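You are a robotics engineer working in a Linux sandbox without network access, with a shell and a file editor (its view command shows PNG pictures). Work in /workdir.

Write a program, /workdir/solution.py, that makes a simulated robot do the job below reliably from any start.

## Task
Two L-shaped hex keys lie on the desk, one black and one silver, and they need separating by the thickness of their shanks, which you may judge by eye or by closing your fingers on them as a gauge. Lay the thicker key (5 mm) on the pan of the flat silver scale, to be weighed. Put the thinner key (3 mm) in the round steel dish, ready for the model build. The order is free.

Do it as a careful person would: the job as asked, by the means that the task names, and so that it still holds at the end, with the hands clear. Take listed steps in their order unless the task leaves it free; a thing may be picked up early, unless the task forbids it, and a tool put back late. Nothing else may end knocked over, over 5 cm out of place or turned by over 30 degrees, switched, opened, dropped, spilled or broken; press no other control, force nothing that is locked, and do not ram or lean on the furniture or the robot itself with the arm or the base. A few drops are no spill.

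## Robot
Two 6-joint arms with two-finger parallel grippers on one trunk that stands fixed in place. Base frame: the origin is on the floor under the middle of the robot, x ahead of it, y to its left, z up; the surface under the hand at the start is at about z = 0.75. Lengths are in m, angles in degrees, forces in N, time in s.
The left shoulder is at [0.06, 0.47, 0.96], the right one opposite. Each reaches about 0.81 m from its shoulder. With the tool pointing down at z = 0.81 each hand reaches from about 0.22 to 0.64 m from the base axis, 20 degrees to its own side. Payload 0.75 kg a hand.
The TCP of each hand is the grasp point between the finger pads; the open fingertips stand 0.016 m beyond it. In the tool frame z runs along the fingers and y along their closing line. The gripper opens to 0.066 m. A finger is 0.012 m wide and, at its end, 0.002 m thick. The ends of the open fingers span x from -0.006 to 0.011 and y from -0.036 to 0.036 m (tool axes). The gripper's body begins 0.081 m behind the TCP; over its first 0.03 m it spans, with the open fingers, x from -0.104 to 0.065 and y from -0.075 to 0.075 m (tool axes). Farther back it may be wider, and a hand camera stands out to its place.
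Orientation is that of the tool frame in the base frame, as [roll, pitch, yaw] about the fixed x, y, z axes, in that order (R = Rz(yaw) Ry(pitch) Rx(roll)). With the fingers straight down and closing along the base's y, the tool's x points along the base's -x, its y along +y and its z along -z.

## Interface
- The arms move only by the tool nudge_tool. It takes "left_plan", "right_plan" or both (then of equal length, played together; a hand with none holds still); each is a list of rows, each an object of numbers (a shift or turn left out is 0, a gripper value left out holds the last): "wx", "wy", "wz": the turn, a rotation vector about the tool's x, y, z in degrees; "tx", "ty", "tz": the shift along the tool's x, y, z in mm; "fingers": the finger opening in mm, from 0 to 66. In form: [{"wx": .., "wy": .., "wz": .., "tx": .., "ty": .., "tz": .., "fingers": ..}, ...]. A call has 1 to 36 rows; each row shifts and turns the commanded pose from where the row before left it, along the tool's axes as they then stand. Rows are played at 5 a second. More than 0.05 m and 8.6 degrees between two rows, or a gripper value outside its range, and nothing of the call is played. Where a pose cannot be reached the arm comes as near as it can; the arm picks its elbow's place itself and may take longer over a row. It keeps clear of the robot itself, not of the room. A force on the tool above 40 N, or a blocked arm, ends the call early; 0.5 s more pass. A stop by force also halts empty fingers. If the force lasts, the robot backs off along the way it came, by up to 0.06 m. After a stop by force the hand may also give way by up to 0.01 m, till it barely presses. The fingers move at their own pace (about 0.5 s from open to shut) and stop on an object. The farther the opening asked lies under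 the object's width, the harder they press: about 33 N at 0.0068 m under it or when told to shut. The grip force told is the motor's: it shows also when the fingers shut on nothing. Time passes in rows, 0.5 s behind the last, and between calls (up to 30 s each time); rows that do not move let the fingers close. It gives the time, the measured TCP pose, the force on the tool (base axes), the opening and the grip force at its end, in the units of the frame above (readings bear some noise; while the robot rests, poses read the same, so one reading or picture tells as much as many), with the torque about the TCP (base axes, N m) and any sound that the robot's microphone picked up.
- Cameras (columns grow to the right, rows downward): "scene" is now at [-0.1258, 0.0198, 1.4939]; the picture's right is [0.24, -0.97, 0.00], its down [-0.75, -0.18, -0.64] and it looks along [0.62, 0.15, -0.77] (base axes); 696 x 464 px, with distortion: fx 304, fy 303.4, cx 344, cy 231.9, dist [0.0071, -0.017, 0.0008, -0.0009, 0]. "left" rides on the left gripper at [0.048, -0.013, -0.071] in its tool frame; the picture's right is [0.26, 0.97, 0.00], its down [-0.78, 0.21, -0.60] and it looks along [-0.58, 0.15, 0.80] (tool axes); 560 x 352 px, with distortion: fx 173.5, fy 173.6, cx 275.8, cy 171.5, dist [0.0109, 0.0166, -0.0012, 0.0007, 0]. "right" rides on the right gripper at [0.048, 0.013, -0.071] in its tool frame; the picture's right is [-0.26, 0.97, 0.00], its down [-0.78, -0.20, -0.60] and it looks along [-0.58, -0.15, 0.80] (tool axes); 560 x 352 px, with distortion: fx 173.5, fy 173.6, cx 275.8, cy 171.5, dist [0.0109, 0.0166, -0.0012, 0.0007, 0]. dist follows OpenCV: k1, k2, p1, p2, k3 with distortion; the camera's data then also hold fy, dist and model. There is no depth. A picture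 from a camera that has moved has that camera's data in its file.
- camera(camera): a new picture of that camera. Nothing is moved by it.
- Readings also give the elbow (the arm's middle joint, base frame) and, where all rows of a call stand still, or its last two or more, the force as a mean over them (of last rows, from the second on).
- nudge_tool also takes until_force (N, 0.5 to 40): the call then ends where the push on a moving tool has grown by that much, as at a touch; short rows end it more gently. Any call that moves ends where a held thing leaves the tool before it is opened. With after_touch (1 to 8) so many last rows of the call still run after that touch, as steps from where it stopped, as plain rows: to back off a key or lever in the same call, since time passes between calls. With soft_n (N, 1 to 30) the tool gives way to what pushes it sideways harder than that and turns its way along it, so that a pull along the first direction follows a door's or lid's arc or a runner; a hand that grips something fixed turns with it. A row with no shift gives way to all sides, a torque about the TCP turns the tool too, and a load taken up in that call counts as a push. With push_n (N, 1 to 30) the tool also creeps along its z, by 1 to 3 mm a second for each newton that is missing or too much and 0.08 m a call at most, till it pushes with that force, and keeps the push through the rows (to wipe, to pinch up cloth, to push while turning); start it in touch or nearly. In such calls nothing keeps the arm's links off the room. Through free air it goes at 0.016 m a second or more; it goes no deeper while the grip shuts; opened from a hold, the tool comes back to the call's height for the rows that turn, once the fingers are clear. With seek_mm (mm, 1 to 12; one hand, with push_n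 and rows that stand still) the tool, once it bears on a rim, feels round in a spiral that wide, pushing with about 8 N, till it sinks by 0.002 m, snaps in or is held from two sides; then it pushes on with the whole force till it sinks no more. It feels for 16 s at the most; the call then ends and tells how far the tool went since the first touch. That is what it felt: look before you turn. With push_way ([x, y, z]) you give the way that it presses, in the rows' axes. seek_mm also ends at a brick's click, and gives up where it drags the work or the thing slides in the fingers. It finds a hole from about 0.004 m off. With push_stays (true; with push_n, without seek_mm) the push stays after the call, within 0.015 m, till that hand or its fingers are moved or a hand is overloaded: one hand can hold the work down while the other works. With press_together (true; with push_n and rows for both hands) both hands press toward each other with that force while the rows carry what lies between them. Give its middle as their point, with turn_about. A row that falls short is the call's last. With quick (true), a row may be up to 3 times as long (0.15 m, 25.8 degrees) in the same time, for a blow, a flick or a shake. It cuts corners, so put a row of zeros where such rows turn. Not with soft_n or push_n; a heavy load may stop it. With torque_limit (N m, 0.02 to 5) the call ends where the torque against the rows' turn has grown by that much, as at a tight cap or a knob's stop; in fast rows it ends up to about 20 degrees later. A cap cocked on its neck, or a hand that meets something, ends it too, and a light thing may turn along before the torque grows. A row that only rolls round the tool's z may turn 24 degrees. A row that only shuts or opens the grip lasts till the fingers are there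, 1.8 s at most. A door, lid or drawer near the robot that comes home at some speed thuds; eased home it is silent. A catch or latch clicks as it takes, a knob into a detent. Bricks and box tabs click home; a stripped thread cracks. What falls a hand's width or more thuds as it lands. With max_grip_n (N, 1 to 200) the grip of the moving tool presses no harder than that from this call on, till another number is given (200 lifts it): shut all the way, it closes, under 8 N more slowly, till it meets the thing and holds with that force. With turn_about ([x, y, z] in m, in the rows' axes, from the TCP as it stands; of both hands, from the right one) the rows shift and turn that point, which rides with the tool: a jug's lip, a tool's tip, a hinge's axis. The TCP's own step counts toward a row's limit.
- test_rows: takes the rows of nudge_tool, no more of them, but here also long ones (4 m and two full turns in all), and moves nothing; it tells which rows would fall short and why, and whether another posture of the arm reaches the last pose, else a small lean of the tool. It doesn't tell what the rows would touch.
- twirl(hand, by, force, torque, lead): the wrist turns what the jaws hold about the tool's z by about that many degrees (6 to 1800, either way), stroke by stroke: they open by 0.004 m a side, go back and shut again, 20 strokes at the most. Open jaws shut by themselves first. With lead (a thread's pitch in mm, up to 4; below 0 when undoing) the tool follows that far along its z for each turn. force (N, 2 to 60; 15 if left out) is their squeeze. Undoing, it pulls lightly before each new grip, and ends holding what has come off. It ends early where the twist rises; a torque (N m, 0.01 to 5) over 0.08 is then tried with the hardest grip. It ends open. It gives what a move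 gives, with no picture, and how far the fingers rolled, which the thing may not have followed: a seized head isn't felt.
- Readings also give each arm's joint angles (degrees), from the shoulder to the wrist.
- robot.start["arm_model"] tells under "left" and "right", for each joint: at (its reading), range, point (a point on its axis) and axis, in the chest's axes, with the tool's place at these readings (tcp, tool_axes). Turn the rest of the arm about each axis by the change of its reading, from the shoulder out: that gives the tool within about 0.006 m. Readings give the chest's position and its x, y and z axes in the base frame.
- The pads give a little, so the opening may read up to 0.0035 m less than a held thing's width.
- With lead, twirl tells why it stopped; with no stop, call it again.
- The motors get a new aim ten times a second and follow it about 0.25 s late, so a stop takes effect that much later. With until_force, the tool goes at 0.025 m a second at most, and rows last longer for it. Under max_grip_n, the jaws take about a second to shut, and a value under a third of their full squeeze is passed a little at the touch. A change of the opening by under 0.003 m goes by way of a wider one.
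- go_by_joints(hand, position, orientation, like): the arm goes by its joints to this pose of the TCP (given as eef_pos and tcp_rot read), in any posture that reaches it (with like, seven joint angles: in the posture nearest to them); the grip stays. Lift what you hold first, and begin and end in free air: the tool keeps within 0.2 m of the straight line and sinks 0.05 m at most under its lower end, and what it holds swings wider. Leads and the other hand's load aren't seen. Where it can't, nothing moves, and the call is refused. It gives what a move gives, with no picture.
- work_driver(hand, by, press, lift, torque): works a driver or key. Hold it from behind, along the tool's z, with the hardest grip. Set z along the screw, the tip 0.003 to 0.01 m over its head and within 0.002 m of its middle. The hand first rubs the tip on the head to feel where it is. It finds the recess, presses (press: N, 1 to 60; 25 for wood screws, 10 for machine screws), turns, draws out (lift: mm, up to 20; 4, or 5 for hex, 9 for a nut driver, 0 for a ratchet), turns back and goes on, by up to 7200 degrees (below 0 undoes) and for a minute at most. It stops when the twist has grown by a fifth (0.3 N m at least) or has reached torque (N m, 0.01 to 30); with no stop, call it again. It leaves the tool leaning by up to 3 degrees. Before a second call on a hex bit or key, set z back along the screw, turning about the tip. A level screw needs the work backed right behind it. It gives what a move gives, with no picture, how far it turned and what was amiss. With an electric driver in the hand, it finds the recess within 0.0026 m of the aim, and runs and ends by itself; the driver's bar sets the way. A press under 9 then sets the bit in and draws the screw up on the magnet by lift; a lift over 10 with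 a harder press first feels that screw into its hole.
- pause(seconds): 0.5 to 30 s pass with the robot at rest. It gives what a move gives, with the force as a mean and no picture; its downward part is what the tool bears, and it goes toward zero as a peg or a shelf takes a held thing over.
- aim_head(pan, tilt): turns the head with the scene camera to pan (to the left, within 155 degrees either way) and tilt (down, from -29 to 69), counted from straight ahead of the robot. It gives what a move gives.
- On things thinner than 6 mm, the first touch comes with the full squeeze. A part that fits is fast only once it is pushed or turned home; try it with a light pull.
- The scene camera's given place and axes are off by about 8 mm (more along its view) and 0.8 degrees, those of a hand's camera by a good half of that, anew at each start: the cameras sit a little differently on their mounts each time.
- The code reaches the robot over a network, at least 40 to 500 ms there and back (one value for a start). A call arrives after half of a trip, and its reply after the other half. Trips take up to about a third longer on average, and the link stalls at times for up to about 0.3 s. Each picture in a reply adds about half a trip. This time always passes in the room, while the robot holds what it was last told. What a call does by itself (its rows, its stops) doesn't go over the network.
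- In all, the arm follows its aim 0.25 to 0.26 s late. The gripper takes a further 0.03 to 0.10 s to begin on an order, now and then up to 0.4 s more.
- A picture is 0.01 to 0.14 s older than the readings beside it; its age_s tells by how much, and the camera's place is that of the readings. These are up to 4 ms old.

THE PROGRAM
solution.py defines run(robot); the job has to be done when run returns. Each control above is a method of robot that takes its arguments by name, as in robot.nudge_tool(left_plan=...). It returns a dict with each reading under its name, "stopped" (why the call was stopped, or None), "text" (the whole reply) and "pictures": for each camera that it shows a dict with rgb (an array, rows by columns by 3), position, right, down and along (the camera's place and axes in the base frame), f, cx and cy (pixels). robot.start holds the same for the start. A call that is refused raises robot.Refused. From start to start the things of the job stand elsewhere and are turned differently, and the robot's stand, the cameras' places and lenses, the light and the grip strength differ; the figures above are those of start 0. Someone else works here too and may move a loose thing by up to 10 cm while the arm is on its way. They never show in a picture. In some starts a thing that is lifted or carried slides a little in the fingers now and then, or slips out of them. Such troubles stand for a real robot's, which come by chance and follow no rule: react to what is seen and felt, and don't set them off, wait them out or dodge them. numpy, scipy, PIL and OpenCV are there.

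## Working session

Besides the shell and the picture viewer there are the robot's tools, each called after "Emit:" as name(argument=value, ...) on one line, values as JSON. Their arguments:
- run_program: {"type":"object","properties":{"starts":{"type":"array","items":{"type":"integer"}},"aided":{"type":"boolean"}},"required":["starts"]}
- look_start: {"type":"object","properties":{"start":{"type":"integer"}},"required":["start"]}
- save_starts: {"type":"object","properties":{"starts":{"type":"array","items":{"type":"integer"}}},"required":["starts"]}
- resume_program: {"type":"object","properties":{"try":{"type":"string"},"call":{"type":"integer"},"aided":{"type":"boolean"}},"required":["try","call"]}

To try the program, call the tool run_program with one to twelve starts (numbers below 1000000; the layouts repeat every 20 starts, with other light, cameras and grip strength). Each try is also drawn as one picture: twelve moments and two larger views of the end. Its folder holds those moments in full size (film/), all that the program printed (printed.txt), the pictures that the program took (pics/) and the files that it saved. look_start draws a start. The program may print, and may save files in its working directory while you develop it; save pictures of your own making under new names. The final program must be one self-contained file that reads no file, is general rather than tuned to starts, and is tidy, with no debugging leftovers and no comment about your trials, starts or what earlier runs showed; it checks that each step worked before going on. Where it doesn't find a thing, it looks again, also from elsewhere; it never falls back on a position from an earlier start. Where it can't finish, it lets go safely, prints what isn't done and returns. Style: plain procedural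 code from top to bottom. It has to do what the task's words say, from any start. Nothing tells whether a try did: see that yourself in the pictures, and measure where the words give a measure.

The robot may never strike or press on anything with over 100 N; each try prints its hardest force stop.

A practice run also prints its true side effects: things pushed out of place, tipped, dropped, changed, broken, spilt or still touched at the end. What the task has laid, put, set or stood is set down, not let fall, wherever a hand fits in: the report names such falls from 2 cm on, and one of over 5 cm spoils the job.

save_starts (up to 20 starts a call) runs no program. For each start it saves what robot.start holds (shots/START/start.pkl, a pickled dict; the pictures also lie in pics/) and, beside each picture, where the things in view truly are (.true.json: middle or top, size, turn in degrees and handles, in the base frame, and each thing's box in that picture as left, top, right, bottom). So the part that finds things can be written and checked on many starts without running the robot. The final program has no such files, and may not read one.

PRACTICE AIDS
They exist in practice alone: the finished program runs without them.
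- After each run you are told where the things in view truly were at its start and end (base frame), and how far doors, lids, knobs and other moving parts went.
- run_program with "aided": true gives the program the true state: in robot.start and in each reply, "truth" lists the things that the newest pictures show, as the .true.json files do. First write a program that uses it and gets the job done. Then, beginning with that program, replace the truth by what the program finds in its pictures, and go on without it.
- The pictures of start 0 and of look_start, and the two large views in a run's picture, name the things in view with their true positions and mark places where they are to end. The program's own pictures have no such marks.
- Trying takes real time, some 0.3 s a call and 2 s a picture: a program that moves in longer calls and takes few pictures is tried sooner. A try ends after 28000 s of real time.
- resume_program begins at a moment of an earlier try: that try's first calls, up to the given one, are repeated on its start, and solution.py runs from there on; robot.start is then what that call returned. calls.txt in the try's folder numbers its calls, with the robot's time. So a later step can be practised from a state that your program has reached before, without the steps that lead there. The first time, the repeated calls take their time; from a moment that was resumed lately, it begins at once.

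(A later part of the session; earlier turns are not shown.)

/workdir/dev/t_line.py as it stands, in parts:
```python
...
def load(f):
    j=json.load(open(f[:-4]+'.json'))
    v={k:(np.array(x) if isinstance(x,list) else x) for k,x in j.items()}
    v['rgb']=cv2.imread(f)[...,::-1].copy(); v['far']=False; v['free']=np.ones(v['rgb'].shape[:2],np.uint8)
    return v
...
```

```bash
cd /workdir/dev && cat part2.py
```

```text
def top_view(view, centre, half, step, height):
    """The picture as seen from above on a level plane: columns run along x, rows along y."""
    xs, ys = (np.arange(c - h, c + h, step) for c, h in zip(centre, half))
    x, y = np.meshgrid(xs, ys)
    pixels = project(view, np.stack([x, y, np.full_like(x, height)], -1))
    light = cv2.remap(brightness(view), pixels, None, cv2.INTER_CUBIC, borderMode=cv2.BORDER_REPLICATE)
    seen = cv2.remap(view["free"], pixels, None, cv2.INTER_NEAREST)
    return light, cv2.erode(seen, np.ones((3, 3), np.uint8)).astype(np.float32), np.array([xs[0], ys[0]])


def slopes(light, spread):
    """Steepness at each pixel, and its direction as cosine and sine of twice the angle."""
    gx, gy = (cv2.Scharr(light, cv2.CV_32F, *d) / 32 for d in ((1, 0), (0, 1)))
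    c, s, total = (cv2.GaussianBlur(a, (0, 0), spread) for a in (gx * gx - gy * gy, 2 * gx * gy, gx * gx + gy * gy))
    return np.hypot(gx, gy), c / (total + 1e-9), s / (total + 1e-9)


def line_field(light, seen, step):
    """Marks thin lines, darker or brighter than the ground on both sides."""
    light = cv2.GaussianBlur(light, (0, 0), 0.0008 / step)
    disc = cv2.getStructuringElement(cv2.MORPH_ELLIPSE, (int(0.006 / step) * 2 + 1,) * 2)
    ground = cv2.morphologyEx(light, cv2.MORPH_CLOSE, disc)
    seen = seen * (ground > np.percentile(light[seen > 0], 75) - 1.1)
    bright = light - cv2.medianBlur((light * 40).astype(np.uint8), int(0.008 / step) * 2 + 1) / np.float32(40)
    bright = np.minimum(bright, cv2.morphologyEx(light, cv2.MORPH_TOPHAT, disc))
    depth = np.maximum(np.maximum(ground - light, bright) - 0.015, 0)
    strength = depth / (0.05 + 0.3 * cv2.dilate(depth, disc) + 0.7 * depth) * seen
    strength = cv2.GaussianBlur(strength, (0, 0), 0.0007 / step)
    _, c, s = slopes(light, 0.002 / step)
    return np.dstack([strength * c, strength * s, strength, seen])


def edge_field(light, seen, step):
    """Marks sharp edges."""
    steep, c, s = slopes(cv2.GaussianBlur(light, (0, 0), 0.6), 1.0)
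    steep = steep * seen
    strength = steep / (6.0 * step + cv2.dilate(steep, np.ones((3, 3), np.uint8)))
    strength = cv2.GaussianBlur(strength * steep / (steep + 6.0 * step), (0, 0), 0.8)
    return np.dstack([strength * c, strength * s, strength, seen])


# A shape is a table of points: x, y, direction across its outline there, weight.
# Points of negative weight lie where the ground has to be plain.

def key_shape(kind, side):
    """From the middle of the shank: x toward the bend, the short leg toward y * side."""
    shank = [(x, 0, 90, 0.6 / 14) for x in np.linspace(-0.47, 0.41, 14)]
    leg = [(0.5, y, 0, 0.4 / 5) for y in np.linspace(0.11, LEG - 0.03, 5)]
    ends = [(x, y, 0, -0.07) for x, y in ((-0.59, 0), (-0.67, 0), (0.64, 0), (0.72, 0), (0.5, -0.14),
                                          (0.5, -0.22), (0.5, LEG + 0.09), (0.5, LEG + 0.17))]
    flanks = [(x, y, 0, -0.05) for x in (-0.4, -0.2, 0, 0.2) for y in (-0.16, 0.16)]
    return np.array(shank + leg + ends + flanks) * [LENGTH[kind], LENGTH[kind] * side, 1, 1]


def dish_shape():
    rim = [(*DISH_RADIUS * unit(a), a, 1 / 40) for a in range(0, 360, 9)]
    around = [(*1.22 * DISH_RADIUS * unit(a), 0, -0.4 / 20) for a in range(0, 360, 18)]
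    return np.array(rim + around)


def scale_shape():
    """From the middle of the scale: x away from its display."""
    a, b = SCALE_HALF
    ends = [(s * a, y, 0, 0.2 / 9) for s in (-1, 1) for y in np.linspace(0.015 - b, b - 0.015, 9)]
    sides = [(x, s * b, 90, 0.22 / 11) for s in (-1, 1) for x in np.linspace(0.015 - a, a - 0.015, 11)]
    corners = [(p * (a - 0.005), q * (b - 0.005), 45 * p * q, 0.02) for p in (-1, 1) for q in (-1, 1)]
    button = [(*(BUTTON + 0.009 * unit(t)), t, 0.01) for t in range(0, 360, 45)]
    pan = [(x, y, 0, -0.03) for x in (-0.04, 0, 0.04, 0.08) for y in (-0.055, 0, 0.055)]
    return np.array(ends + sides + corners + button + pan)


def placed(points, poses):
    """Where a shape's points lie at each pose: x, y, yaw, size, and the shear and stretch of a thing seen aslant."""
    px, py, yaw, size, shear, stretch = poses.T.astype(np.float32)[:, :, None]
    x, y = points.T.astype(np.float32)
    x, y = x + shear * y, stretch * y
    c, s = size * np.cos(np.radians(yaw)), size * np.sin(np.radians(yaw))
    return np.stack([px + c * x - s * y, py + s * x + c * y], -1)


def rate(search, shape, poses):
    """How well the shape fits at each pose, less a cost for being out of shape or not where it is expected."""
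    expected, across, weight = search["expected"], np.radians(shape[:, 2]), shape[:, 3]
    pixels = (placed(shape[:, :2], poses) - search["corner"].astype(np.float32)) / search["step"]
    found = sample(search["field"], pixels)
    skew = np.outer(np.arctan2(poses[:, 4], poses[:, 5]), np.cos(across) ** 2)
    on, twice = weight > 0, (2 * (np.radians(poses[:, 2:3]) + across - skew)).astype(np.float32)
    fit = (found[..., 0] * np.cos(twice) + found[..., 1] * np.sin(twice))[:, on] @ weight[on]
    clutter = found[:, ~on, 2] @ weight[~on]
    seen = np.maximum(0.25 + 0.75 * found[:, on, 3] @ weight[on], 0.6 if expected else 0.85)
    cost = (poses[:, 3:] - [1, 0, 1]) ** 2 @ [2 if search["aslant"] else 5, 0.2, 0.3]
    if expected:
        cost += 0.1 * np.tanh(np.hypot(*(poses[:, :2] - expected["at"]).T) / 0.04) - 0.05
        if expected["kind"] != "dish":
            cost += 0.1 * np.tanh(abs(wrap(poses[:, 2] - expected["yaw"])) / 40)
    return (fit + clutter) / seen - cost


def match(search, shape, anchors):
    """Best fits of a shape, as (score, pose): tried with an anchor point on each marked pixel, then refined."""
    field, step, aslant = search["field"], search["step"], search["aslant"]
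    marked = np.hypot(field[..., 0], field[..., 1])
    rows, columns = np.nonzero((marked > 0.2) & (marked > 0.85 * cv2.dilate(marked, np.ones((3, 3), np.uint8))))
    if len(rows) == 0:
        return []
    stride = 1 + len(rows) // 6000
    rows, columns = rows[::stride], columns[::stride]
    smooth = cv2.GaussianBlur(field, (0, 0), 0.004 / step)[rows, columns]
    across = np.degrees(np.arctan2(smooth[:, 1], smooth[:, 0])) / 2
    poses = []
    for (x, y, normal, _), turn in itertools.product(shape[anchors], (-3, 0, 3, 177, 180, 183)):
        yaw = across - normal + turn
        place = search["corner"] + step * np.c_[columns, rows] - x * unit(yaw).T - y * unit(yaw + 90).T
        poses.append(np.c_[place, yaw, np.tile([1, 0, 1], (len(yaw), 1))])
    poses = np.vstack(poses)
    scores = rate(search, shape, poses)
    ways = [(0, -1, 1)] * 4 + [(0, -1, 1) if aslant else (0,)] * 2
    moves = np.array(list(itertools.product(*ways))) * [step, step, 1.5, 0.025, 0.12, 0.1]
    play = np.array([0.22 if aslant else 0.12, 0.7, 0.45])
    fits = []
    for _ in range(8):
        pose = poses[np.argmax(scores)]
        scores[(np.hypot(*(poses[:, :2] - pose[:2]).T) < 0.008) & (abs(wrap(poses[:, 2] - pose[2])) < 20)] = -9
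        for reach in (2, 1, 1, 1, 0.5, 0.5, 0.25, 0.25):
            tries = pose + reach * moves
            tries[:, 3:] = np.clip(tries[:, 3:], [1, 0, 1] - play, [1, 0, 1] + play)
            pose = tries[np.argmax(rate(search, shape, tries))]
        fits.append((float(rate(search, shape, pose[None])[0]), pose))
    return fits


def line_along(search, start, end):
    """How clearly a line runs between two points, leaving out its ends."""
    points = start + np.linspace(0.3, 0.9, 5)[:, None] * (end - start)
    found = sample(search["field"], (points[None] - search["corner"]) / search["step"])[0]
    return float(np.mean(found[:, :2] @ unit(2 * direction(start, end) + 180)))


def line_in_dish(view, dish):
    """Contrast of the clearest long straight line on the floor of the dish."""
    light = top_view(view, dish["at"], (0.05, 0.05), 0.001, DISH_FLOOR + 0.002)[0]
    detail = cv2.GaussianBlur(light, (0, 0), 0.7) - cv2.GaussianBlur(light, (0, 0), 1.5)
    grid = np.dstack(np.meshgrid(np.arange(-28, 29), np.arange(-24, 24.1, 0.5)))
    best = 0
    for angle, shift in itertools.product(range(0, 180, 2), (-8, 0, 8)):
        lines = sample(detail, 50 + (grid + [shift, 0]) @ level_axes(angle))
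        low, high = np.percentile(lines, (33, 67), axis=1)
        best = max(best, low.max(), -high.min())
    return best


def over_rim(view, dish):
    """The thin key if it leans out of the dish over the rim, else None. Only its shank is made out.

    The dish looks alike all round, so a sloping line that differs from its neighbours on both sides is the key."""
    angle, skew, step = np.meshgrid(range(360), range(-48, 49, 3), np.arange(-28, 33) / 1000, indexing="ij")
    points = np.stack([*(DISH_RADIUS * unit(angle) + step * unit(angle + skew)), 0.4 * step], -1)
    pixels = project(view, points + [*dish["at"], DISH_RIM]).reshape(-1, step.shape[2], 2)
    light = sample(cv2.GaussianBlur(brightness(view), (0, 0), 0.7), pixels).reshape(step.shape)
    free = sample(view["free"], pixels).reshape(step.shape)
    ridge = abs(light - np.median([np.roll(light, by, 0) for by in (-5, 0, 5)], axis=0))
    ridge *= np.roll(free, -5, 0) * free * np.roll(free, 5, 0)
    parts = np.array([np.median(ridge[..., first:last], axis=2) for first, last in ((0, 13), (13, 26), (31, 39))])
    scores = parts.prod(0) * (parts.min(0) > CROSSING)      # over the floor, over the wall, and outside
    if scores.max() == 0:
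        return None
    best = np.unravel_index(np.argmax(scores), scores.shape)
    stub = 0.003 + 0.001 * np.sum(ridge[best][31:] > 0.3 * parts[2][best])
    ends = np.outer([stub, stub - LENGTH["thin"]], unit((angle + skew)[best][0]))
    outer, inner = dish["at"] + points[best][28, :2] + ends
    return {"kind": "thin", "at": (outer + inner) / 2, "points": np.array([outer, inner, inner]), "stub": stub,
            "height": DISH_FLOOR + 0.002, "aslant": True, "at_edge": True}


def overlap(a, b):
    """Whether two fits lie on the same thing: at the same place, or as keys with the same bend."""
    return distance(a["at"], b["at"]) < 0.035 or ("points" in a and distance(a["points"][1], b["points"][1]) < 0.012)


def find(view, kinds, centre, half, height, expected=None, aslant=False):
    """Things of these kinds on a level plane within `half` of `centre`, the surest first.

    With `expected`, a thing that is partly hidden will do, and one near that pose is preferred.
    With `aslant`, a key need not lie flat."""
    keys = kinds[0] in THICKNESS
    step = (0.001 if keys else 0.0015) * (1.5 if view["far"] else 1)
    margin = 0.12 if kinds[0] == "scale" else 0.06
    light, seen, corner = top_view(view, centre, np.add(half, margin) * np.ones(2), step, height)
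    if seen.sum() < 500:
        return []
    field = line_field(light, seen, step) if keys else edge_field(light, seen, step)
    search = {"field": field, "corner": corner, "step": step, "expected": expected, "aslant": aslant}
    things = []
    for kind, side in itertools.product(kinds, (1, -1) if keys else (1,)):
        if keys:
            shape, anchors = key_shape(kind, side), [3, 10]
        else:
            shape, anchors = (dish_shape(), [0]) if kind == "dish" else (scale_shape(), [4, 13, 22, 26, 33, 37])
        for fit, pose in match(search, shape, anchors):
            thing = {"kind": kind, "score": fit, "at": pose[:2], "yaw": wrap(pose[2]), "height": height,
                     "far": view["far"], "aslant": aslant}
            if keys:        # its free end, its bend and the end of its short leg
                corners = LENGTH[kind] * np.array([[-0.5, 0], [0.5, 0], [0.5, LEG * side]])
                thing["points"] = placed(corners, pose[None])[0].astype(float)
                thing["bent"] = line_along(search, *thing["points"][1:]) > 0.35
            if np.all(abs(pose[:2] - centre) < half):
                things.append(thing)
    apart = []
    for thing in sorted(things, key=lambda t: -t["score"]):
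        if not any(overlap(thing, better) for better in apart):
            apart.append(thing)
    return apart
```

```bash
cd /workdir/dev && cat part3.py
```

```text
def head_picture(robot, state, pan, tilt):
    """A picture whose camera place is shifted so that it agrees with what the hands have seen."""
    state["reading"] = robot.aim_head(pan=pan, tilt=tilt)
    view = robot.camera(camera="scene")["pictures"]["scene"]
    position = view["position"] + np.r_[state["head_offset"], 0]
    return dict(view, far=True, position=position, free=np.ones(view["rgb"].shape[:2], np.uint8))


def hand_picture(robot, state, hand):
    """A picture whose camera place is set right against the hand's own fingers."""
    view = robot.camera(camera=hand)["pictures"][hand]
    tcp, axes = tool_pose(state["reading"], hand)
    width = opening(state, hand)
    if width > 0.05:
        state["mount"][hand] = max(state["mount"][hand], mount_error(view, tcp, axes, width), key=lambda m: m[1])
    view = dict(view, far=False, position=view["position"] + axes @ state["mount"][hand][0])
    return dict(view, free=past_fingers(view, tcp, axes, width))


def spot(view, thing, half=0.14, known=False):
    """The thing as this picture shows it, or None. For a key that has not moved, a poorer fit will do.

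    A key has to fit better than one of the other size, unless it is `known` which one it is."""
    kind = thing["kind"]
    kinds = tuple(THICKNESS) if kind in THICKNESS and not known else (kind,)
    for found in find(view, kinds, thing["at"], half, thing["height"], thing, thing["aslant"]):
        unmoved = np.exp(-(distance(found["at"], thing["at"]) / 0.02) ** 2) if kind in THICKNESS else 0
        if found["kind"] == kind and found["score"] > SURE[kind] * (1 - 0.3 * unmoved):
            return {**thing, **found}
    return None


# ---------------------------------------------------------------- moving

def rows_to(start, goal, step):
    change = goal - start
    angle = abs(change[3]) + np.hypot(*change[4:])
    count = int(max(np.linalg.norm(change[:3]) / step, angle / 7.5)) + 1
    frames = [(p[:3] - pose_axes(p) @ PINCH, pose_axes(p)) for p in np.linspace(start, goal, count + 1)]
    rows = []
    for (tcp, axes), (next_tcp, next_axes) in zip(frames, frames[1:]):
        shift = axes.T @ (next_tcp - tcp) * 1000
        twist = Rotation.from_matrix(axes.T @ next_axes).as_rotvec(degrees=True)
        rows.append(dict(zip(("tx", "ty", "tz", "wx", "wy", "wz"), map(float, (*shift, *twist)))))
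    return rows


# The soft joints trail their command. The shoulder does so by degrees, and differently up and down:
# these two lags are measured as the arm moves, and the command leads by them.

def shoulder_lag(state, hand):
    return joint_angles(hand, state["aim"][hand])[1] - joint_angles(hand, measured(state, hand))[1]


def with_lag(state, hand, lag):
    """The present command, changed at the shoulder alone so that it leads by this much."""
    angles = joint_angles(hand, state["aim"][hand])
    angles[1] += lag - shoulder_lag(state, hand)
    return joint_pose(hand, angles)


def command(robot, state, hand, stations, fingers=(), step=0.03, rest=1):
    """Moves the commanded pose through the stations and the fingers through their openings. False if cut short."""
    path = [state["aim"][hand], *stations]
    rows = [row for start, goal in zip(path, stations) for row in rows_to(start, goal, step)]
    rows += [{} for _ in range(rest)]
    for row, width in zip(rows, np.atleast_1d(fingers)):
        row["fingers"] = float(width)
    for first in range(0, len(rows), 36):
        reading = state["reading"] = robot.nudge_tool(**{hand + "_plan": rows[first:first + 36]})
        if reading["stopped"] or "out of reach" in reading["text"]:
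            state["aim"][hand] = measured(state, hand)
            if not reading["stopped"]:
                way = "up" if joint_angles(hand, path[-1])[1] > joint_angles(hand, path[0])[1] else "down"
                state["aim"][hand] = with_lag(state, hand, state["lags"][hand][way])
            return False
    state["aim"][hand] = path[-1]
    return True


def go(robot, state, hand, pose, fingers=(), tolerance=0.012, step=0.03):
    """Brings the fingertips to a pose; gives up when stopped for the second time."""
    wanted, lead, lags = joint_angles(hand, pose), np.zeros(6), state["lags"][hand]
    stops = 0
    for _ in range(5):
        travel = (wanted - joint_angles(hand, measured(state, hand)))[1]
        way = "up" if travel > 0 else "down"
        lead[1] = lags[way] if abs(travel) > 0.3 else shoulder_lag(state, hand) + travel
        stations = [with_lag(state, hand, lead[1]), joint_pose(hand, wanted + lead)]
        if command(robot, state, hand, stations, fingers, step):
            lead += wanted - joint_angles(hand, measured(state, hand))
            if 0.3 < abs(travel) < 15:
                lags[way] = np.clip(lead[1], *((0, 4) if way == "up" else (-2.5, 1.5)))
        else:
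            stops += 1
        if stops > 1 or np.linalg.norm((measured(state, hand) - pose)[:3]) < tolerance:
            break


def touch_down(robot, state, hand, surface):
    """Sinks in small steps till the hand stops following. Gives how far over the surface that was."""
    lag = state["lags"][hand]["down"]
    heights = [measured(state, hand)[2]]
    aim = with_lag(state, hand, min(lag, shoulder_lag(state, hand)))
    while heights[-1] > surface - 0.025 and len(heights) < 25:
        aim = raised(aim, -0.003)
        if not command(robot, state, hand, [aim], rest=0):
            break
        heights.append(measured(state, hand)[2])
        under_way = heights[0] - heights[-1] > 0.004 or shoulder_lag(state, hand) < lag - 1.2
        stalled = under_way and len(heights) > 2 and heights[-3] - heights[-1] < 0.0015
        pressing = state["reading"][hand + "_wrist_force"][2] > 16 and heights[-2] - heights[-1] < 0.002
        if stalled or pressing:
            break
    return heights[-1] - surface


def ease_off(robot, state, hand):
    """Takes the weight off the fingertips without lifting them."""
    lags = state["lags"][hand]
    command(robot, state, hand, [with_lag(state, hand, 0.6 * lags["down"] + 0.4 * lags["up"])], rest=0)


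def rise(robot, state, hand, height):
    pose = measured(state, hand)
    if pose[2] < height - 0.015:
        inward = -0.15 * (height - pose[2]) * unit(bearing(hand, pose))
        go(robot, state, hand, pose + [*inward, height - pose[2], 0, 0, 0], tolerance=0.02)


def park(robot, state, hand):
    """Takes the empty hand up and aside, out of the head camera's view of the work."""
    pose = np.array([0.3, 0.9 * SHOULDER[hand][1], 0.98, 0, 0, 0])
    if np.linalg.norm(measured(state, hand)[:3] - pose[:3]) > 0.04:
        rise(robot, state, hand, DESK + 0.13)
        go(robot, state, hand, pose, WIDE, tolerance=0.03, step=0.04)


# ---------------------------------------------------------------- choosing poses

def platform_gap(poses):
    """How much nearer to the robot's platform the hand could come."""
    x, _, z, heading, lean_x, _ = poses.T
    return x - 0.1 * np.radians(lean_x) - 0.022 * abs(unit(heading)[1]) + 0.4 * (z - DESK) - PLATFORM


def strain(hand, poses):
    """Grows as the arm stretches out, winds up its wrist or nears the platform; over 20 a pose is of no use."""
    span = np.linalg.norm(wrist_place(hand, poses), axis=1)
    winding = abs(poses[:, 3] - bearing(hand, poses.T))
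    gap = platform_gap(poses)
    effort = (np.maximum(span - 0.56, 0) / 0.018) ** 2 + (winding / 200) ** 2 + (np.minimum(gap - 0.01, 0) / 0.007) ** 2
    return effort + 30 * ((span > 0.592) | (winding > 150) | (gap < 0))


def easiest(hand, poses, costs):
    """The best of these poses and its cost, or no pose if the arm cannot work in any."""
    costs = costs + np.maximum(strain(hand, poses), strain(hand, raised(poses, 0.03)))
    best = np.argmin(costs)
    return (poses[best] if costs[best] < 20 else None), costs[best]


def grip_line(key):
    """Where the key is to be held, and the way that it runs there."""
    part, share = key["hold"]
    start, end = key["points"][part:part + 2]
    return start + share * (end - start), direction(start, end)


def outside(place, points):
    """How far these points lie outside the outline of the scale or the dish."""
    if place["kind"] == "dish":
        return np.linalg.norm(points - place["at"], axis=1) - DISH_RADIUS
    return np.max(abs((points - place["at"]) @ level_axes(place["yaw"]).T) - SCALE_HALF, axis=1)


def finger_room(state, key):
    """How far the open fingertips stay from the edges of the scale and the dish, and from the button."""
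    at, yaw = grip_line(key)
    tips = at + np.array(list(itertools.product((-0.007, 0.007), (-0.015, 0, 0.015)))) @ level_axes(yaw)
    room = ROOM
    for place in state["places"].values():
        gaps = outside(place, tips)
        room = min(room, max(gaps.min(), -gaps.max()))
        if place["kind"] == "scale":
            button = place["at"] + BUTTON @ level_axes(place["yaw"])
            room = min(room, 3 * (np.linalg.norm(tips - button, axis=1).min() - 0.016))
    return room


def with_hold(state, key):
    """The key with a hold that is in reach, leaves the fingers room and has not just failed."""
    options = [dict(key, hold=hold) for hold in HOLDS]
    rooms = np.array([finger_room(state, option) for option in options])
    doubts = [sum(distance(grip_line(option)[0], at) < 0.01 for at in state["tried"])
              + 5 * all(grip_pose(hand, option)[0] is None for hand in SHOULDER) for option in options]
    best = options[np.argmax(rooms - 0.002 * np.arange(len(HOLDS)) - 0.015 * np.array(doubts))]
    return dict(best, at_edge=rooms.min() < ROOM)


def grip_pose(hand, key, present=None):
    """Fingers across the key, as upright as the reach allows and not far from the present heading."""
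    flip, pitch, roll = np.array(list(itertools.product((0, 180), range(-24, 25, 3), range(-14, 15, 2)))).T
    at, yaw = grip_line(key)
    heading = bearing(hand, at) + wrap(yaw + flip - bearing(hand, at))
    poses = np.c_[np.tile([*at, key["height"] - 0.002], (len(flip), 1)), heading, leaning(heading, pitch, roll)]
    turning = 0 if present is None else ((heading - present) / 400) ** 2
    shallow = 0.001 * roll / THICKNESS[key["kind"]]     # rolling lifts one fingertip off the desk
    return easiest(hand, poses, (pitch / 12) ** 2 + shallow ** 2 + turning)


def target(place):
    """Where on a place the middle of the key belongs, and how far toward the arm it may lie instead."""
    if place["kind"] == "scale":
        return np.array([*(place["at"] + PAN_OFFSET * unit(place["yaw"])), SCALE_TOP]), 0.016
    return np.array([*place["at"], DISH_FLOOR if place["kind"] == "dish" else DESK]), 0.0


def lay_pose(hand, key, grip, place):
    """Lays the held part level on the place; for reach, the hand may roll about it with the other part up."""
    middle, slack = target(place)
    outward = bearing(hand, middle)
    along, across = level_axes(grip[3]) @ ([0.5, 0.1, 0.4] @ key["points"] - grip_line(key)[0])
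    options = itertools.product(range(-150, 151, 10), (-4, 0, 4), range(0, 37, 2), (0, 0.5 * slack, slack))
    turn, pitch, roll, nearer = np.array(list(options)).T
    heading = outward + turn
    at = middle[:2] - np.outer(nearer, unit(outward)) - (along * unit(heading) + across * unit(heading + 90)).T
    held_pitch, held_roll = pitch_and_roll(grip, grip[3])
    full_roll = held_roll + np.sign(across) * roll
    poses = np.c_[at, np.full(len(turn), middle[2]), heading, leaning(heading, held_pitch + pitch, full_roll)]
    lifted = roll * max(abs(across) / 0.013, 1)
    costs = (pitch / 4) ** 2 + (lifted / 16) ** 2 + (nearer / 0.012) ** 2 + ((heading - grip[3]) / 150) ** 2
    return easiest(hand, poses, costs + 30 * (abs(full_roll) > 30))


def look_pose(hand, thing, away):
    """The hand points just short of the thing from this far away, which keeps the fingers from hiding it."""
    outward = bearing(hand, thing["at"])
    lean = np.arange(0, 41, 2.0)
    back = np.outer(away * (np.sin(np.radians(lean)) + 0.1), unit(outward))
    poses = np.c_[thing["at"] - back, thing["height"] + away * np.cos(np.radians(lean)),
                  np.full(len(lean), outward), np.outer(lean, unit(outward))]
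    return poses[np.argmin(strain(hand, poses) + (lean / 20) ** 2)]


def other(hand):
    return "left" if hand == "right" else "right"


def nearest_hand(thing):
    return min(SHOULDER, key=lambda hand: distance(SHOULDER[hand], thing["at"]))


def picking_hand(key, layer):
    """The hand that is to lay the key, unless the key lies too far from it."""
    return layer if grip_pose(layer, key)[1] < max(EASY, grip_pose(other(layer), key)[1]) else other(layer)


# ---------------------------------------------------------------- looking

def look_over(robot, state, pan, tilt):
    for hand in SHOULDER:
        park(robot, state, hand)
    return head_picture(robot, state, pan, tilt)


def look_from(robot, state, hand, thing, away, turn=0):
    park(robot, state, other(hand))
    rise(robot, state, hand, DESK + min(away, 0.09))
    pose = look_pose(hand, thing, away) + [0, 0, 0, turn, 0, 0]
    go(robot, state, hand, pose, WIDE, tolerance=min(away / 4, 0.03), step=0.04)
    return hand_picture(robot, state, hand)


def with_height(state, view, key):
    """A key that lies wholly or partly on the scale is measured again at that height."""
    scale = state["places"].get("scale")
    share = np.clip(0.5 - outside(scale, key["points"]) / 0.02, 0, 1).mean() if scale else 0
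    if share == 0:
        return key
    key = dict(key, height=key["height"] + share * (SCALE_TOP - DESK))
    return spot(view, key, 0.03, known=True) or key


def candidates(state, view, kind, centre, half):
    """What may be the thing in this picture, the likeliest first."""
    left_at = state["left_at"].get(kind)
    kinds = tuple(THICKNESS) if kind in THICKNESS else (kind,)
    things = []
    for thing in find(view, kinds, centre, half, SEEN_AT[kind], aslant=left_at is not None):
        if thing["kind"] != kind or thing["score"] < 0.7 * SURE[kind]:
            continue
        if kind in THICKNESS:
            thing = with_hold(state, with_height(state, view, thing))
        if left_at is not None:
            strayed = distance(thing["at"], left_at)
            thing["score"] += 0.2 * np.exp(-(strayed / 0.07) ** 2) - 0.15 * (strayed > STRAY)
        things.append(thing)
    return [(thing, view) for thing in sorted(things, key=lambda t: -t["score"])]


def look_around(robot, state, kind, at):
    """What is likeliest to be the thing, as a hand sees the desk around this point."""
    area = {"at": np.array(at), "height": DESK}
    view = look_from(robot, state, nearest_hand(area), area, 0.2)
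    return candidates(state, view, kind, area["at"], 0.18)[:1]


def sightings(robot, state, kind, overview):
    """Yields what may be the thing, with its picture: from the head in several directions, then from the hands."""
    doubtful = []
    for gaze in HEAD_VIEWS:
        view = overview if gaze == HEAD_VIEWS[0] else look_over(robot, state, *gaze)
        seen = candidates(state, view, kind, *WORK_AREA)
        yield from (pair for pair in seen[:2] if pair[0]["score"] > 1.1 * SURE[kind])
        doubtful += seen
    if kind in state["left_at"]:
        yield from look_around(robot, state, kind, state["left_at"][kind])
    yield from sorted(doubtful, key=lambda pair: -pair[0]["score"])[:5]
    for at in SEARCH_GRID:
        yield from look_around(robot, state, kind, at)


def confirms(thing, guess):
    """Whether a close look bears a guess out. A key has to show its short leg, unless it fell against an edge."""
    same = distance(thing["at"], guess["at"]) < 0.05
    fallen = same and guess["aslant"] and guess["at_edge"]
    if thing["kind"] in THICKNESS and not (thing["bent"] or fallen):
        return False
    needed = (2.0 if fallen and thing["bent"] else 2.2) * SURE[thing["kind"]]
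    return thing["score"] + (guess["score"] if same else 0.7 * thing["score"]) > needed


def locate(robot, state, kind, overview, layer=None):
    """Finds a thing and, unless it is the scale in plain view, confirms it from close by.

    Gives the thing, its picture, the hand that is to go there, and the first sighting."""
    checked = []
    for guess, view in sightings(robot, state, kind, overview):
        hand = picking_hand(guess, layer) if layer else nearest_hand(guess)
        if kind == "scale" and guess["score"] > SURE[kind]:
            return guess, view, hand, guess
        if all(distance(guess["at"], earlier["at"]) > 0.03 or guess["score"] > earlier["score"] + 0.1
               for earlier in checked):
            checked.append(guess)
            for away in (0.12, 0.22):
                view = look_from(robot, state, hand, guess, away)
                thing = spot(view, guess)
                if thing and confirms(thing, guess):
                    return thing, view, hand, guess
    print(f"The {NAME[kind]} is not to be seen.")
    return None, None, None, None


def free_spot(overview, giver):
    """A bare patch of the desk where one hand can leave a key for the other, or None."""
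    step = 0.003
    light, seen, corner = top_view(overview, *WORK_AREA, step, DESK)
    steep = slopes(cv2.GaussianBlur(light, (0, 0), 1.0), 1.0)[0]
    bare = (steep < 0.025) & (light > np.percentile(light, 75) - 0.45) & (seen > 0)
    room = cv2.distanceTransform(np.pad(bare.astype(np.uint8), 1), cv2.DIST_L2, 5)[1:-1, 1:-1] * step
    rows, columns = np.nonzero(room > 0.045)
    if len(rows) == 0:
        return None
    spots = corner + step * np.c_[columns, rows]
    giving, taking = (np.hypot(*(spots - SHOULDER[hand][:2]).T) for hand in (giver, other(giver)))
    cost = np.maximum(np.maximum(giving - 0.04, taking), 0.54) - 2 * np.minimum(room[rows, columns], 0.075)
    return {"kind": "desk", "at": spots[np.argmin(cost + np.maximum(PLATFORM + 0.08 - spots[:, 0], 0))], "far": True}


def within(place, key):
    """Whether all of the key is in the dish or on the scale's pan."""
    if place["kind"] == "dish":
        return outside(place, key["points"]).max() < 0
    return np.all(abs((key["points"] - target(place)[0][:2]) @ level_axes(place["yaw"]).T) < PAN_HALF)


def on_scale(view, kind, scale):
    """Whether the picture shows the key lying on the pan."""
    keys = find(view, (kind,), target(scale)[0][:2], 0.07, SCALE_TOP + 0.002)
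    return any(key["score"] > SURE[kind] and within(scale, key) for key in keys)


def in_dish(robot, state, hand, view, dish):
    """Whether the thin key lies in the dish, and the key itself if it leans out over the rim instead.

    Steel on steel is faint, so the hand looks from close by, and if need be from a second side."""
    propped = over_rim(view, dish)
    for turn in (0, 70):
        view = look_from(robot, state, hand, dish, 0.05, turn)
        dish = spot(view, dish, 0.03) or dish
        propped = over_rim(view, dish) or propped
        if propped or line_in_dish(view, dish) > LINE:
            return propped is None, propped
    return False, None


# ---------------------------------------------------------------- handling

def holds(state, hand):
    return EMPTY < opening(state, hand) < 0.008


def line_up(robot, state, hand, key):
    """Brings the open fingers just over the key, by eye. Gives the key and the grip pose, or None, None."""
    low = False
    for _ in range(7):
        grip = grip_pose(hand, key, measured(state, hand)[3])[0]
        if grip is None:
            break
        hover = max(0.018, DISH_RIM + 0.012 - grip[2] if key["at_edge"] or key["aslant"] else 0)
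        above = raised(grip, hover if low else 0.05)
        go(robot, state, hand, above, NARROW if low else WIDE, tolerance=0.003 if low else 0.008)
        found = spot(hand_picture(robot, state, hand), key, 0.022, known=True)
        if found is None and not (key["aslant"] and key["at_edge"]):    # an edge may hide part of a fallen key
            break
        key, here = found or key, measured(state, hand)
        at, yaw = grip_line(key)
        along, across = abs(level_axes(here[3]) @ (at - here[:2]))
        askew = abs(wrap(2 * (yaw - here[3]))) / 2
        if low and across < 0.004 and along < 0.007 and askew < 6:
            return key, np.r_[here[:2], grip[2], here[3:]]
        low = np.hypot(along, across) < 0.02 and askew < 20
    print(f"The fingers could not be lined up with the {NAME[key['kind']]}; looking again.")
    return None, None


def pinch(robot, state, hand, thickness):
    """Shuts the resting fingers. They can jam on the desk, so the full squeeze comes last and under little load."""
    resting = raised(state["aim"][hand], 0.002)
    ease_off(robot, state, hand)
    command(robot, state, hand, [], CLOSING[:3], rest=4)
    command(robot, state, hand, [resting])
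    command(robot, state, hand, [], [width for width in CLOSING[3:] if width > 1000 * thickness], rest=3)
    load = state["reading"][hand + "_wrist_force"][2]
    command(robot, state, hand, [raised(state["aim"][hand], np.clip(0.0002 * load, 0, 0.004))])
    if not command(robot, state, hand, [], SHUT, rest=4):
        command(robot, state, hand, [], SHUT, rest=4)


def let_go(robot, state, hand):
    """Opens the resting fingers a little and backs away along them."""
    ease_off(robot, state, hand)
    command(robot, state, hand, [], 13, rest=4)
    pose = measured(state, hand)
    go(robot, state, hand, np.r_[pose[:3] - 0.04 * pose_axes(pose)[:, 2], pose[3:]], tolerance=0.015, step=0.012)


def draw_out(robot, state, hand, key):
    """Slides a key on the desk away from the scale or the dish, since it may reach under their overhang."""
    pose = measured(state, hand)
    for place in state["places"].values():
        beside = pose[2] < DESK + 0.01 and outside(place, pose[None, :2])[0] > -0.005
        if beside and outside(place, np.vstack([key["points"], key["at"]])).min() < 0.01:
            away = 0.045 * (key["at"] - place["at"]) / distance(key["at"], place["at"])
            go(robot, state, hand, pose + [*away, 0.002, 0, 0, 0], step=0.01)


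def pick_up(robot, state, hand, key, grip):
    """Shuts the fingers on the shank and gauges it. Gives the height to carry it at, or None."""
    gap = touch_down(robot, state, hand, grip[2])
    if gap < 0.016:
        pinch(robot, state, hand, THICKNESS[key["kind"]])
        gauged = "thick" if opening(state, hand) > GAUGE else "thin"
        propped = key["aslant"] and key["at_edge"]      # it then sits deeper in the pads and reads too thin
        if holds(state, hand) and (gauged == key["kind"] or (propped and gauged == "thin")):
            print(f"Holding the {NAME[key['kind']]}; the fingers read {1000 * opening(state, hand):.1f} mm.")
            draw_out(robot, state, hand, key)
            return CARRY + np.clip(gap, 0 if key["at_edge"] else -0.008, 0.008)
    print(f"No good grip on the {NAME[key['kind']]}.")
    let_go(robot, state, hand)
    return None


def carry(robot, state, hand, pose, height):
    """Lifts the key and takes it low over the desk to above a pose, its shank level. False if it is lost."""
    start, goal = (np.r_[p[:2], height, p[3], pitch_and_roll(p, p[3])] for p in (measured(state, hand), pose))
    count = int(max(distance(start, goal) / 0.06, abs(goal[3] - start[3]) / 35)) + 1
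    for station in np.linspace(start, goal, count + 1):
        station[4:] = leaning(*station[3:])
        wrist = wrist_place(hand, station)
        station[:3] -= wrist * max(1 - 0.592 / np.linalg.norm(wrist), 0)
        station[0] -= min(platform_gap(station), 0)
        go(robot, state, hand, station, tolerance=0.008, step=0.015)
        if not holds(state, hand):
            print("The key slipped from the fingers.")
            return False
    return True


def set_down(robot, state, hand, pose, highest):
    """Lowers the key till it rests and lets go. False if it meets something at the wrong height."""
    go(robot, state, hand, raised(pose, 0.018), tolerance=0.004)
    if holds(state, hand) and not -0.014 < touch_down(robot, state, hand, pose[2]) < highest and holds(state, hand):
        return False
    let_go(robot, state, hand)
    return True


def lay(robot, state, hand, key, grip, height, place):
    """Carries the key over the place, looks whether that has moved, and sets it down. False if it did not."""
    for _ in range(3):
        pose = lay_pose(hand, key, grip, place)[0]
        if pose is None or not carry(robot, state, hand, pose, height):
            return False
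        found = None
        if place["kind"] != "desk":
            view = head_picture(robot, state, *HEAD_VIEWS[0]) if place["far"] else hand_picture(robot, state, hand)
            found = spot(view, place)
        shift, place = (found or place)["at"] - place["at"], found or place
        if np.hypot(*shift) < 0.015:
            highest = 0.014 if place["kind"] == "dish" else 0.022
            return set_down(robot, state, hand, pose + [*shift, 0, 0, 0, 0], highest)
    return False


def put_away(robot, state, hand):
    """Sets a held key down where the hand is."""
    if holds(state, hand):
        touch_down(robot, state, hand, DESK)
        let_go(robot, state, hand)


def transfer(robot, state, hand, key, grip, place):
    """Picks the key up and lays it on the place; where it cannot be laid, it is put back."""
    height = pick_up(robot, state, hand, key, grip)
    if height is None:
        return
    state["tried"].clear()
    if not lay(robot, state, hand, key, grip, height, place) and holds(state, hand):
        carry(robot, state, hand, grip, height)
        put_away(robot, state, hand)
    state["left_at"][key["kind"]] = measured(state, hand)[:2]


def tuck_in(robot, state, hand, key, dish):
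    """Takes a key that leans out of the dish by its lower part and lays it inside. False if no hold is left to try."""
    print(f"The {NAME[key['kind']]} leans over the rim of the dish.")
    for inside in (0.022, 0.036, 0.029, 0.015):
        key = dict(key, hold=(0, (key["stub"] + inside) / LENGTH[key["kind"]]))
        grip = grip_pose(hand, key, measured(state, hand)[3])[0]
        if grip is not None and all(distance(grip, at) > 0.004 for at in state["tried"]):
            state["tried"].append(grip[:2])
            for above in (0.06, 0.03):
                go(robot, state, hand, raised(grip, above), NARROW, tolerance=0.003)
            transfer(robot, state, hand, key, grip, dish)
            return True
    return False


# ---------------------------------------------------------------- the job

def shifted(place, offset):
    """A place that the head saw, moved by this offset."""
    return dict(place, at=place["at"] + offset) if place and place["far"] else place


def deliver(robot, state, kind):
    """True if the key lies on its place. If not, one go at taking it there, or to where that can be done from."""
    overview = look_over(robot, state, *HEAD_VIEWS[0])
    place, view, layer, first_seen = locate(robot, state, PLACE[kind], overview)
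    if place is None:
        return False
    state["places"][place["kind"]] = first_seen
    laid, propped = False, None
    if kind in state["left_at"] and place["kind"] == "scale":
        laid = on_scale(view, kind, place)
    elif kind in state["left_at"]:
        laid, propped = in_dish(robot, state, layer, view, place)
    if laid or (propped and tuck_in(robot, state, layer, propped, place)):
        return laid

    key, _, hand, first_seen = locate(robot, state, kind, overview, layer)
    if key is None:
        return False
    if within(place, key) and not propped:
        return True
    if hand == layer and picking_hand(key, layer) != layer:
        hand = other(layer)
        key = spot(look_from(robot, state, hand, key, 0.12), key) or key
    state["tried"].append(grip_line(key)[0])
    key, grip = line_up(robot, state, hand, key)
    if key is None:
        return False

    # Head and hand place the key a little differently; the same then holds for a place that the head saw.
    difference = key["at"] - first_seen["at"] if first_seen["far"] else np.zeros(2)
    offset = np.clip(difference, -0.04, 0.04)
    state["head_offset"] = state["head_offset"] + offset
    state["places"] = {name: shifted(seen, offset) for name, seen in state["places"].items()}
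    if np.any(offset != difference):
        print(f"The {NAME[kind]} may have been moved; looking again.")
        return False

    place = shifted(place, offset)
    if hand != layer or lay_pose(hand, key, grip, place)[0] is None:
        place = shifted(free_spot(overview, hand), offset)
    if place and lay_pose(hand, key, grip, place)[0] is not None:
        transfer(robot, state, hand, key, grip, place)
    return False


def run(robot):
    state = {
        "reading": robot.start,
        "lags": {hand: {"up": 1.6, "down": -0.4} for hand in SHOULDER},     # of each shoulder, in degrees
        "mount": {hand: (np.zeros(3), 0.3) for hand in SHOULDER},           # each hand camera's error, and its fit
        "head_offset": np.zeros(2),
        "places": {},           # the scale and the dish as last seen
        "left_at": {},          # where a hand last let go of each key, or lost it
        "tried": [],            # holds that have not led to a grip
    }
    state["aim"] = {hand: measured(state, hand) for hand in SHOULDER}
    done, in_a_row = dict.fromkeys(THICKNESS, False), 0
    try:
        for kind in ROUNDS * list(THICKNESS):
            done[kind] = deliver(robot, state, kind)
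            in_a_row = in_a_row + 1 if done[kind] else 0
            if in_a_row == len(done):
                break
    except robot.Refused as refusal:
        print(f"The robot refused a call: {refusal}")
    for hand in SHOULDER:
        put_away(robot, state, hand)
        park(robot, state, hand)
    for kind in THICKNESS:
        print(f"{'Done' if done[kind] else 'Not done'}: the {NAME[kind]} to the {NAME[PLACE[kind]]}.")
```

```bash
cd /workdir/dev && cat prop.py && echo ------- && cat debug.py && echo ------- && cat dishsheet.py && echo ---- && cat ends.py && ls .. | head -30 && ls ../tries 2>/dev/null | tail -15
```

```text
# ---- development harness: drops the thin key across the rim of the dish, again and again
_lay = lay
_H = {"left": 4, "rng": None}
def lay(robot, state, hand, key, grip, height, place):
    if not _H["left"] or place["kind"] != "dish":
        return _lay(robot, state, hand, key, grip, height, place)
    rng = _H["rng"]
    along = unit(grip[3]) @ (key["points"][:2].mean(0) - grip_line(key)[0])
    for _ in range(500):
        out, side = rng.uniform(-0.016, -0.007), rng.uniform(0, 360)
        heading = side + rng.uniform(-30, 30) + rng.choice([0, 180])
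        at = place["at"] + (DISH_RADIUS + out) * unit(side) - along * unit(heading)
        heading = bearing(hand, at) + wrap(heading - bearing(hand, at))
        pose = np.r_[at, DESK, heading, 0, 0]
        if strain(hand, pose[None])[0] < 0.8: break
    if carry(robot, state, hand, pose, height):
        command(robot, state, hand, [], 20, rest=3)
    print(f"HARNESS drop out {out*1000:.0f} side {side:.0f} heading {heading:.0f} t={state['reading']['time_s']}")
    _H["left"] -= 1
    return False
def run(robot):
    state = {"reading": robot.start, "places": {}, "left_at": {}, "tried": [], "head_offset": np.zeros(2)}
    state["aim"] = {hand: measured(state, hand) for hand in SHOULDER}
    state["lags"] = {hand: {"up": 1.6, "down": -0.4} for hand in SHOULDER}
    state["mount"] = {hand: (np.zeros(3), 0.3) for hand in SHOULDER}
    _H["rng"] = np.random.default_rng(int(1e5 * abs(robot.start["left_eef_pos"][0] + robot.start["right_eef_pos"][2])))
    try:
        idle = 0
        for _ in range(11):
            before = state["reading"]["time_s"]
            if deliver(robot, state, "thin"):
                print("HARNESS done"); break
            idle += state["reading"]["time_s"] - before > 85
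            if idle >= 2:
                print("HARNESS stuck"); break
    finally:
        _pk.dump(_LOG, open("log.pkl", "wb"))
-------


# ---- development wrapper
import pickle as _pk, copy as _cp
_LOG = []
def _wrap(name):
    f = globals()[name]
    def g(*a, **k):
        st = next((x for x in a if isinstance(x, dict) and "aim" in x), None)
        args = [_cp.deepcopy(x) for x in a if x is not st and isinstance(x, (str, int, float, tuple, list, np.ndarray, dict, type(None))) and not (isinstance(x, dict) and "rgb" in x)]
        _LOG.append(("in", name, args))
        out = f(*a, **k)
        snap = None
        if st:
            r = st["reading"]
            snap = dict(t=r["time_s"], stopped=r["stopped"], truth=r.get("truth"), aim=_cp.deepcopy(st["aim"]), mount=_cp.deepcopy(st["mount"]), lags=_cp.deepcopy(st["lags"]), meas={h: measured(st, h) for h in SHOULDER},
                        reading={k2: v for k2, v in r.items() if k2 not in ("pictures", "truth")})
        _LOG.append(("out", name, args, _cp.deepcopy(out), snap))
        return out
    globals()[name] = g
for _n in "command go touch_down head_picture hand_picture find line_up pick_up carry set_down let_go lay on_scale in_dish over_rim tuck_in pinch deliver look_from park free_spot line_in_dish with_hold draw_out".split():
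    if _n in globals(): _wrap(_n)
_run = run
def run(robot):
    try:
        _run(robot)
    finally:
        _pk.dump(_LOG, open("log.pkl", "wb"))
-------
import pickle,sys,glob
from sol import *
ims=[]
for d in sorted(glob.glob(f'../runs/{sys.argv[1]}*')):
    log=pickle.load(open(d+'/log.pkl','rb')); n=-1
    for e in log:
        if e[0]=='out' and e[1] in('head_picture','hand_picture'): v=e[3]; n+=1; s=e[4]; who=e[2][0] if e[1]=='hand_picture' else None
        if e[0]=="out" and e[1]=="over_rim" and s["meas"][who][2]<0.85 and n<40:
            l,_,c=top_view(v,e[2][0]['at'],(0.085,0.085),0.0007,DISH_RIM)
            l=(np.clip((l-np.percentile(l,8))/(np.percentile(l,99)-np.percentile(l,8)),0,1)**0.8*255).astype(np.uint8)[:240,:240]
            l=cv2.cvtColor(l,cv2.COLOR_GRAY2BGR)
            if e[3]:
                for p in e[3]['points'][:2]: cv2.circle(l,tuple(((p-c)/0.0007).astype(int).tolist()),3,(0,0,255),1)
            cv2.putText(l,f"{d[-4:]} {n}",(2,12),0,0.45,(0,160,255),1); ims.append(l)
ims+=[ims[0]*0]*(-len(ims)%6)
cv2.imwrite('m.png',np.vstack([np.hstack(ims[i:i+6]) for i in range(0,len(ims),6)]))
----
import sys,glob,cv2,numpy as np,re
rows=[]
for d in sorted(glob.glob('/workdir/runs/'+sys.argv[1]+'_*')):
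    f=sorted(glob.glob(d+'/film/*.png'))[-1]; im=cv2.imread(f); h,w=im.shape[:2]
    a=cv2.resize(im[int(.15*h):int(.68*h),int(.1*w):int(.95*w)],(480,200),interpolation=cv2.INTER_CUBIC)
    hp=[p for p in sorted(glob.glob(d+'/pics/*.png')) if 'scene' not in p][-1]
    b=cv2.resize(cv2.imread(hp)[0:200,170:370],(200,200))
    t=np.hstack([a,b]); cv2.putText(t,d.split('start')[-1],(3,16),0,0.6,(0,0,255),2); rows.append(t)
while len(rows)%2: rows.append(rows[0]*0)
cv2.imwrite('m.png',np.vstack([np.hstack(rows[i:i+2]) for i in range(0,len(rows),2)]))
dev
pics
runs
shots
solution.py
start0
```

```bash
cd /workdir/dev && cp part2.py part2_v8.py && cp part3.py part3_v8.py && cp part1.py part1_v8.py && python3 dishsheet.py 038 && ls -la m.png
```

```text
-rw-r--r-- 1 agent agent 1443353 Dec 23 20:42 m.png
```

View /workdir/dev/m.png

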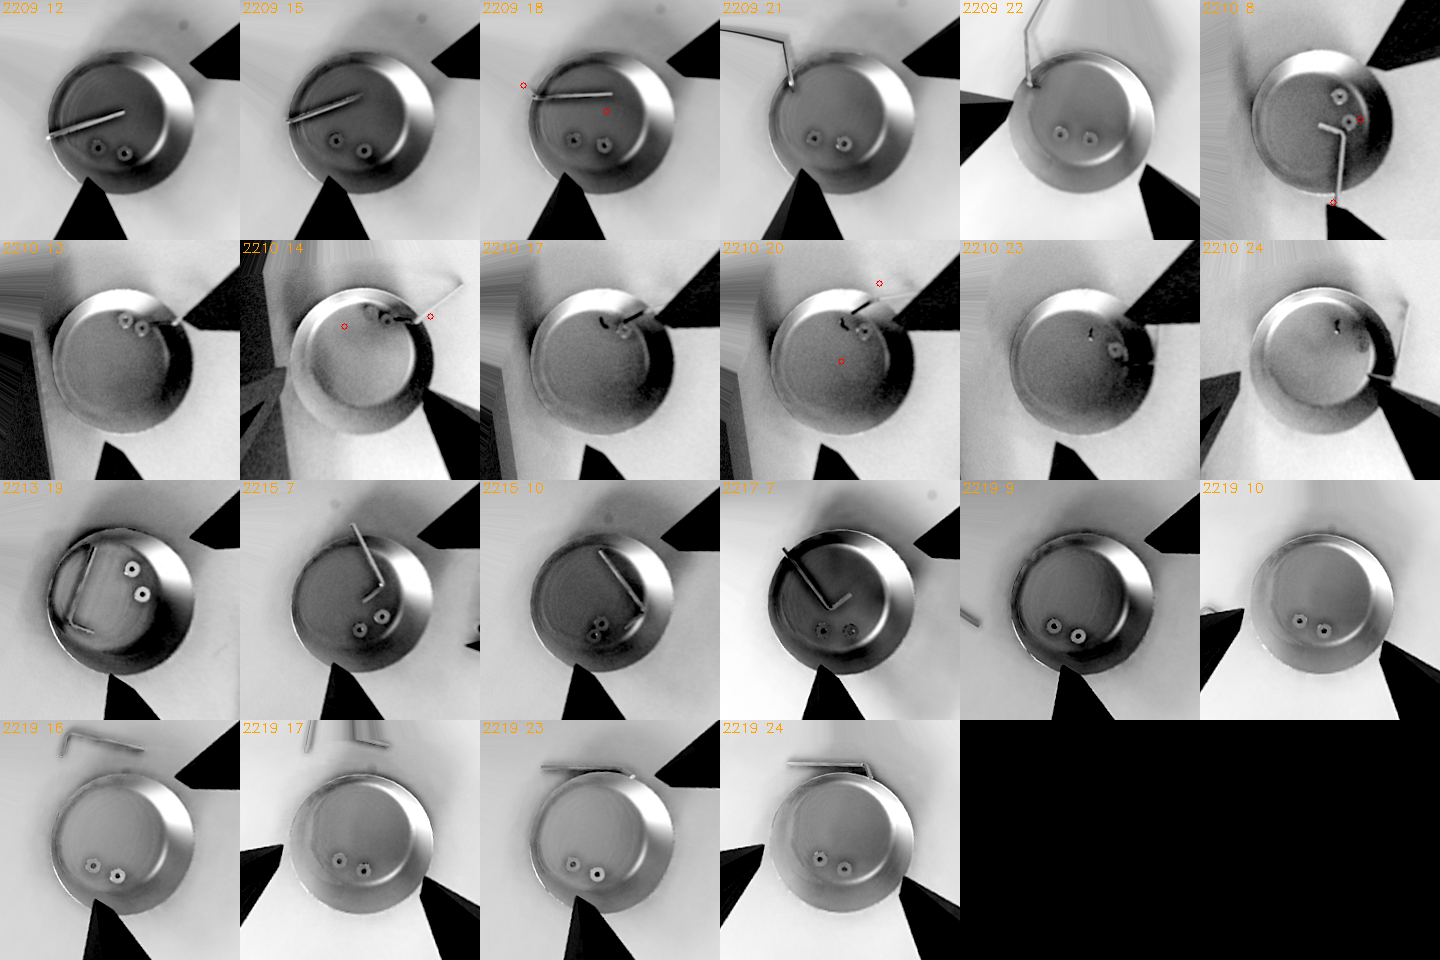

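View /workdir/start0/pics/000_scene.png

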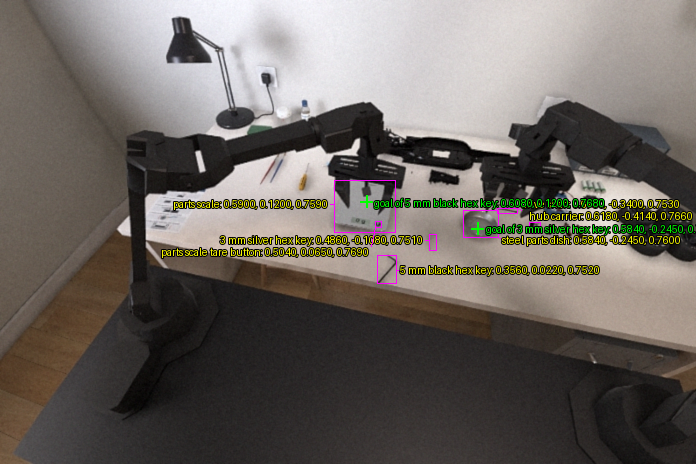

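```bash
cd /workdir && python3 - <<'E'
import json,glob,numpy as np,collections
seen=set(); best=collections.defaultdict(list)
for d in sorted(glob.glob('shots/*')):
    s=int(d.split('/')[-1])
    if s%20 in seen: continue
    th={}
    for f in glob.glob(d+'/**/*.true.json',recursive=True):
        j=json.load(open(f)); j=j if isinstance(j,list) else j.get('things',j)
        for t in j: th[t['name']]=t
    if not any('dish' in n for n in th): continue
    seen.add(s%20)
    dish=[t for n,t in th.items() if 'dish' in n][0]
    k='middle' if 'middle' in dish else 'top'
    for n,t in th.items():
        if 'dish' in n: continue
        p=t.get('middle',t.get('top'))
        if p is None: continue
        best[n].append((round(float(np.hypot(*(np.array(p[:2])-dish[k][:2]))),3),t.get('size')))
print(len(seen))
for n,v in best.items(): print(n,len(v),sorted(v,key=lambda a:a[0])[0])
E
```

```text
Traceback (most recent call last):
  File "<stdin>", line 18, in <module>
KeyError: 'top'
```

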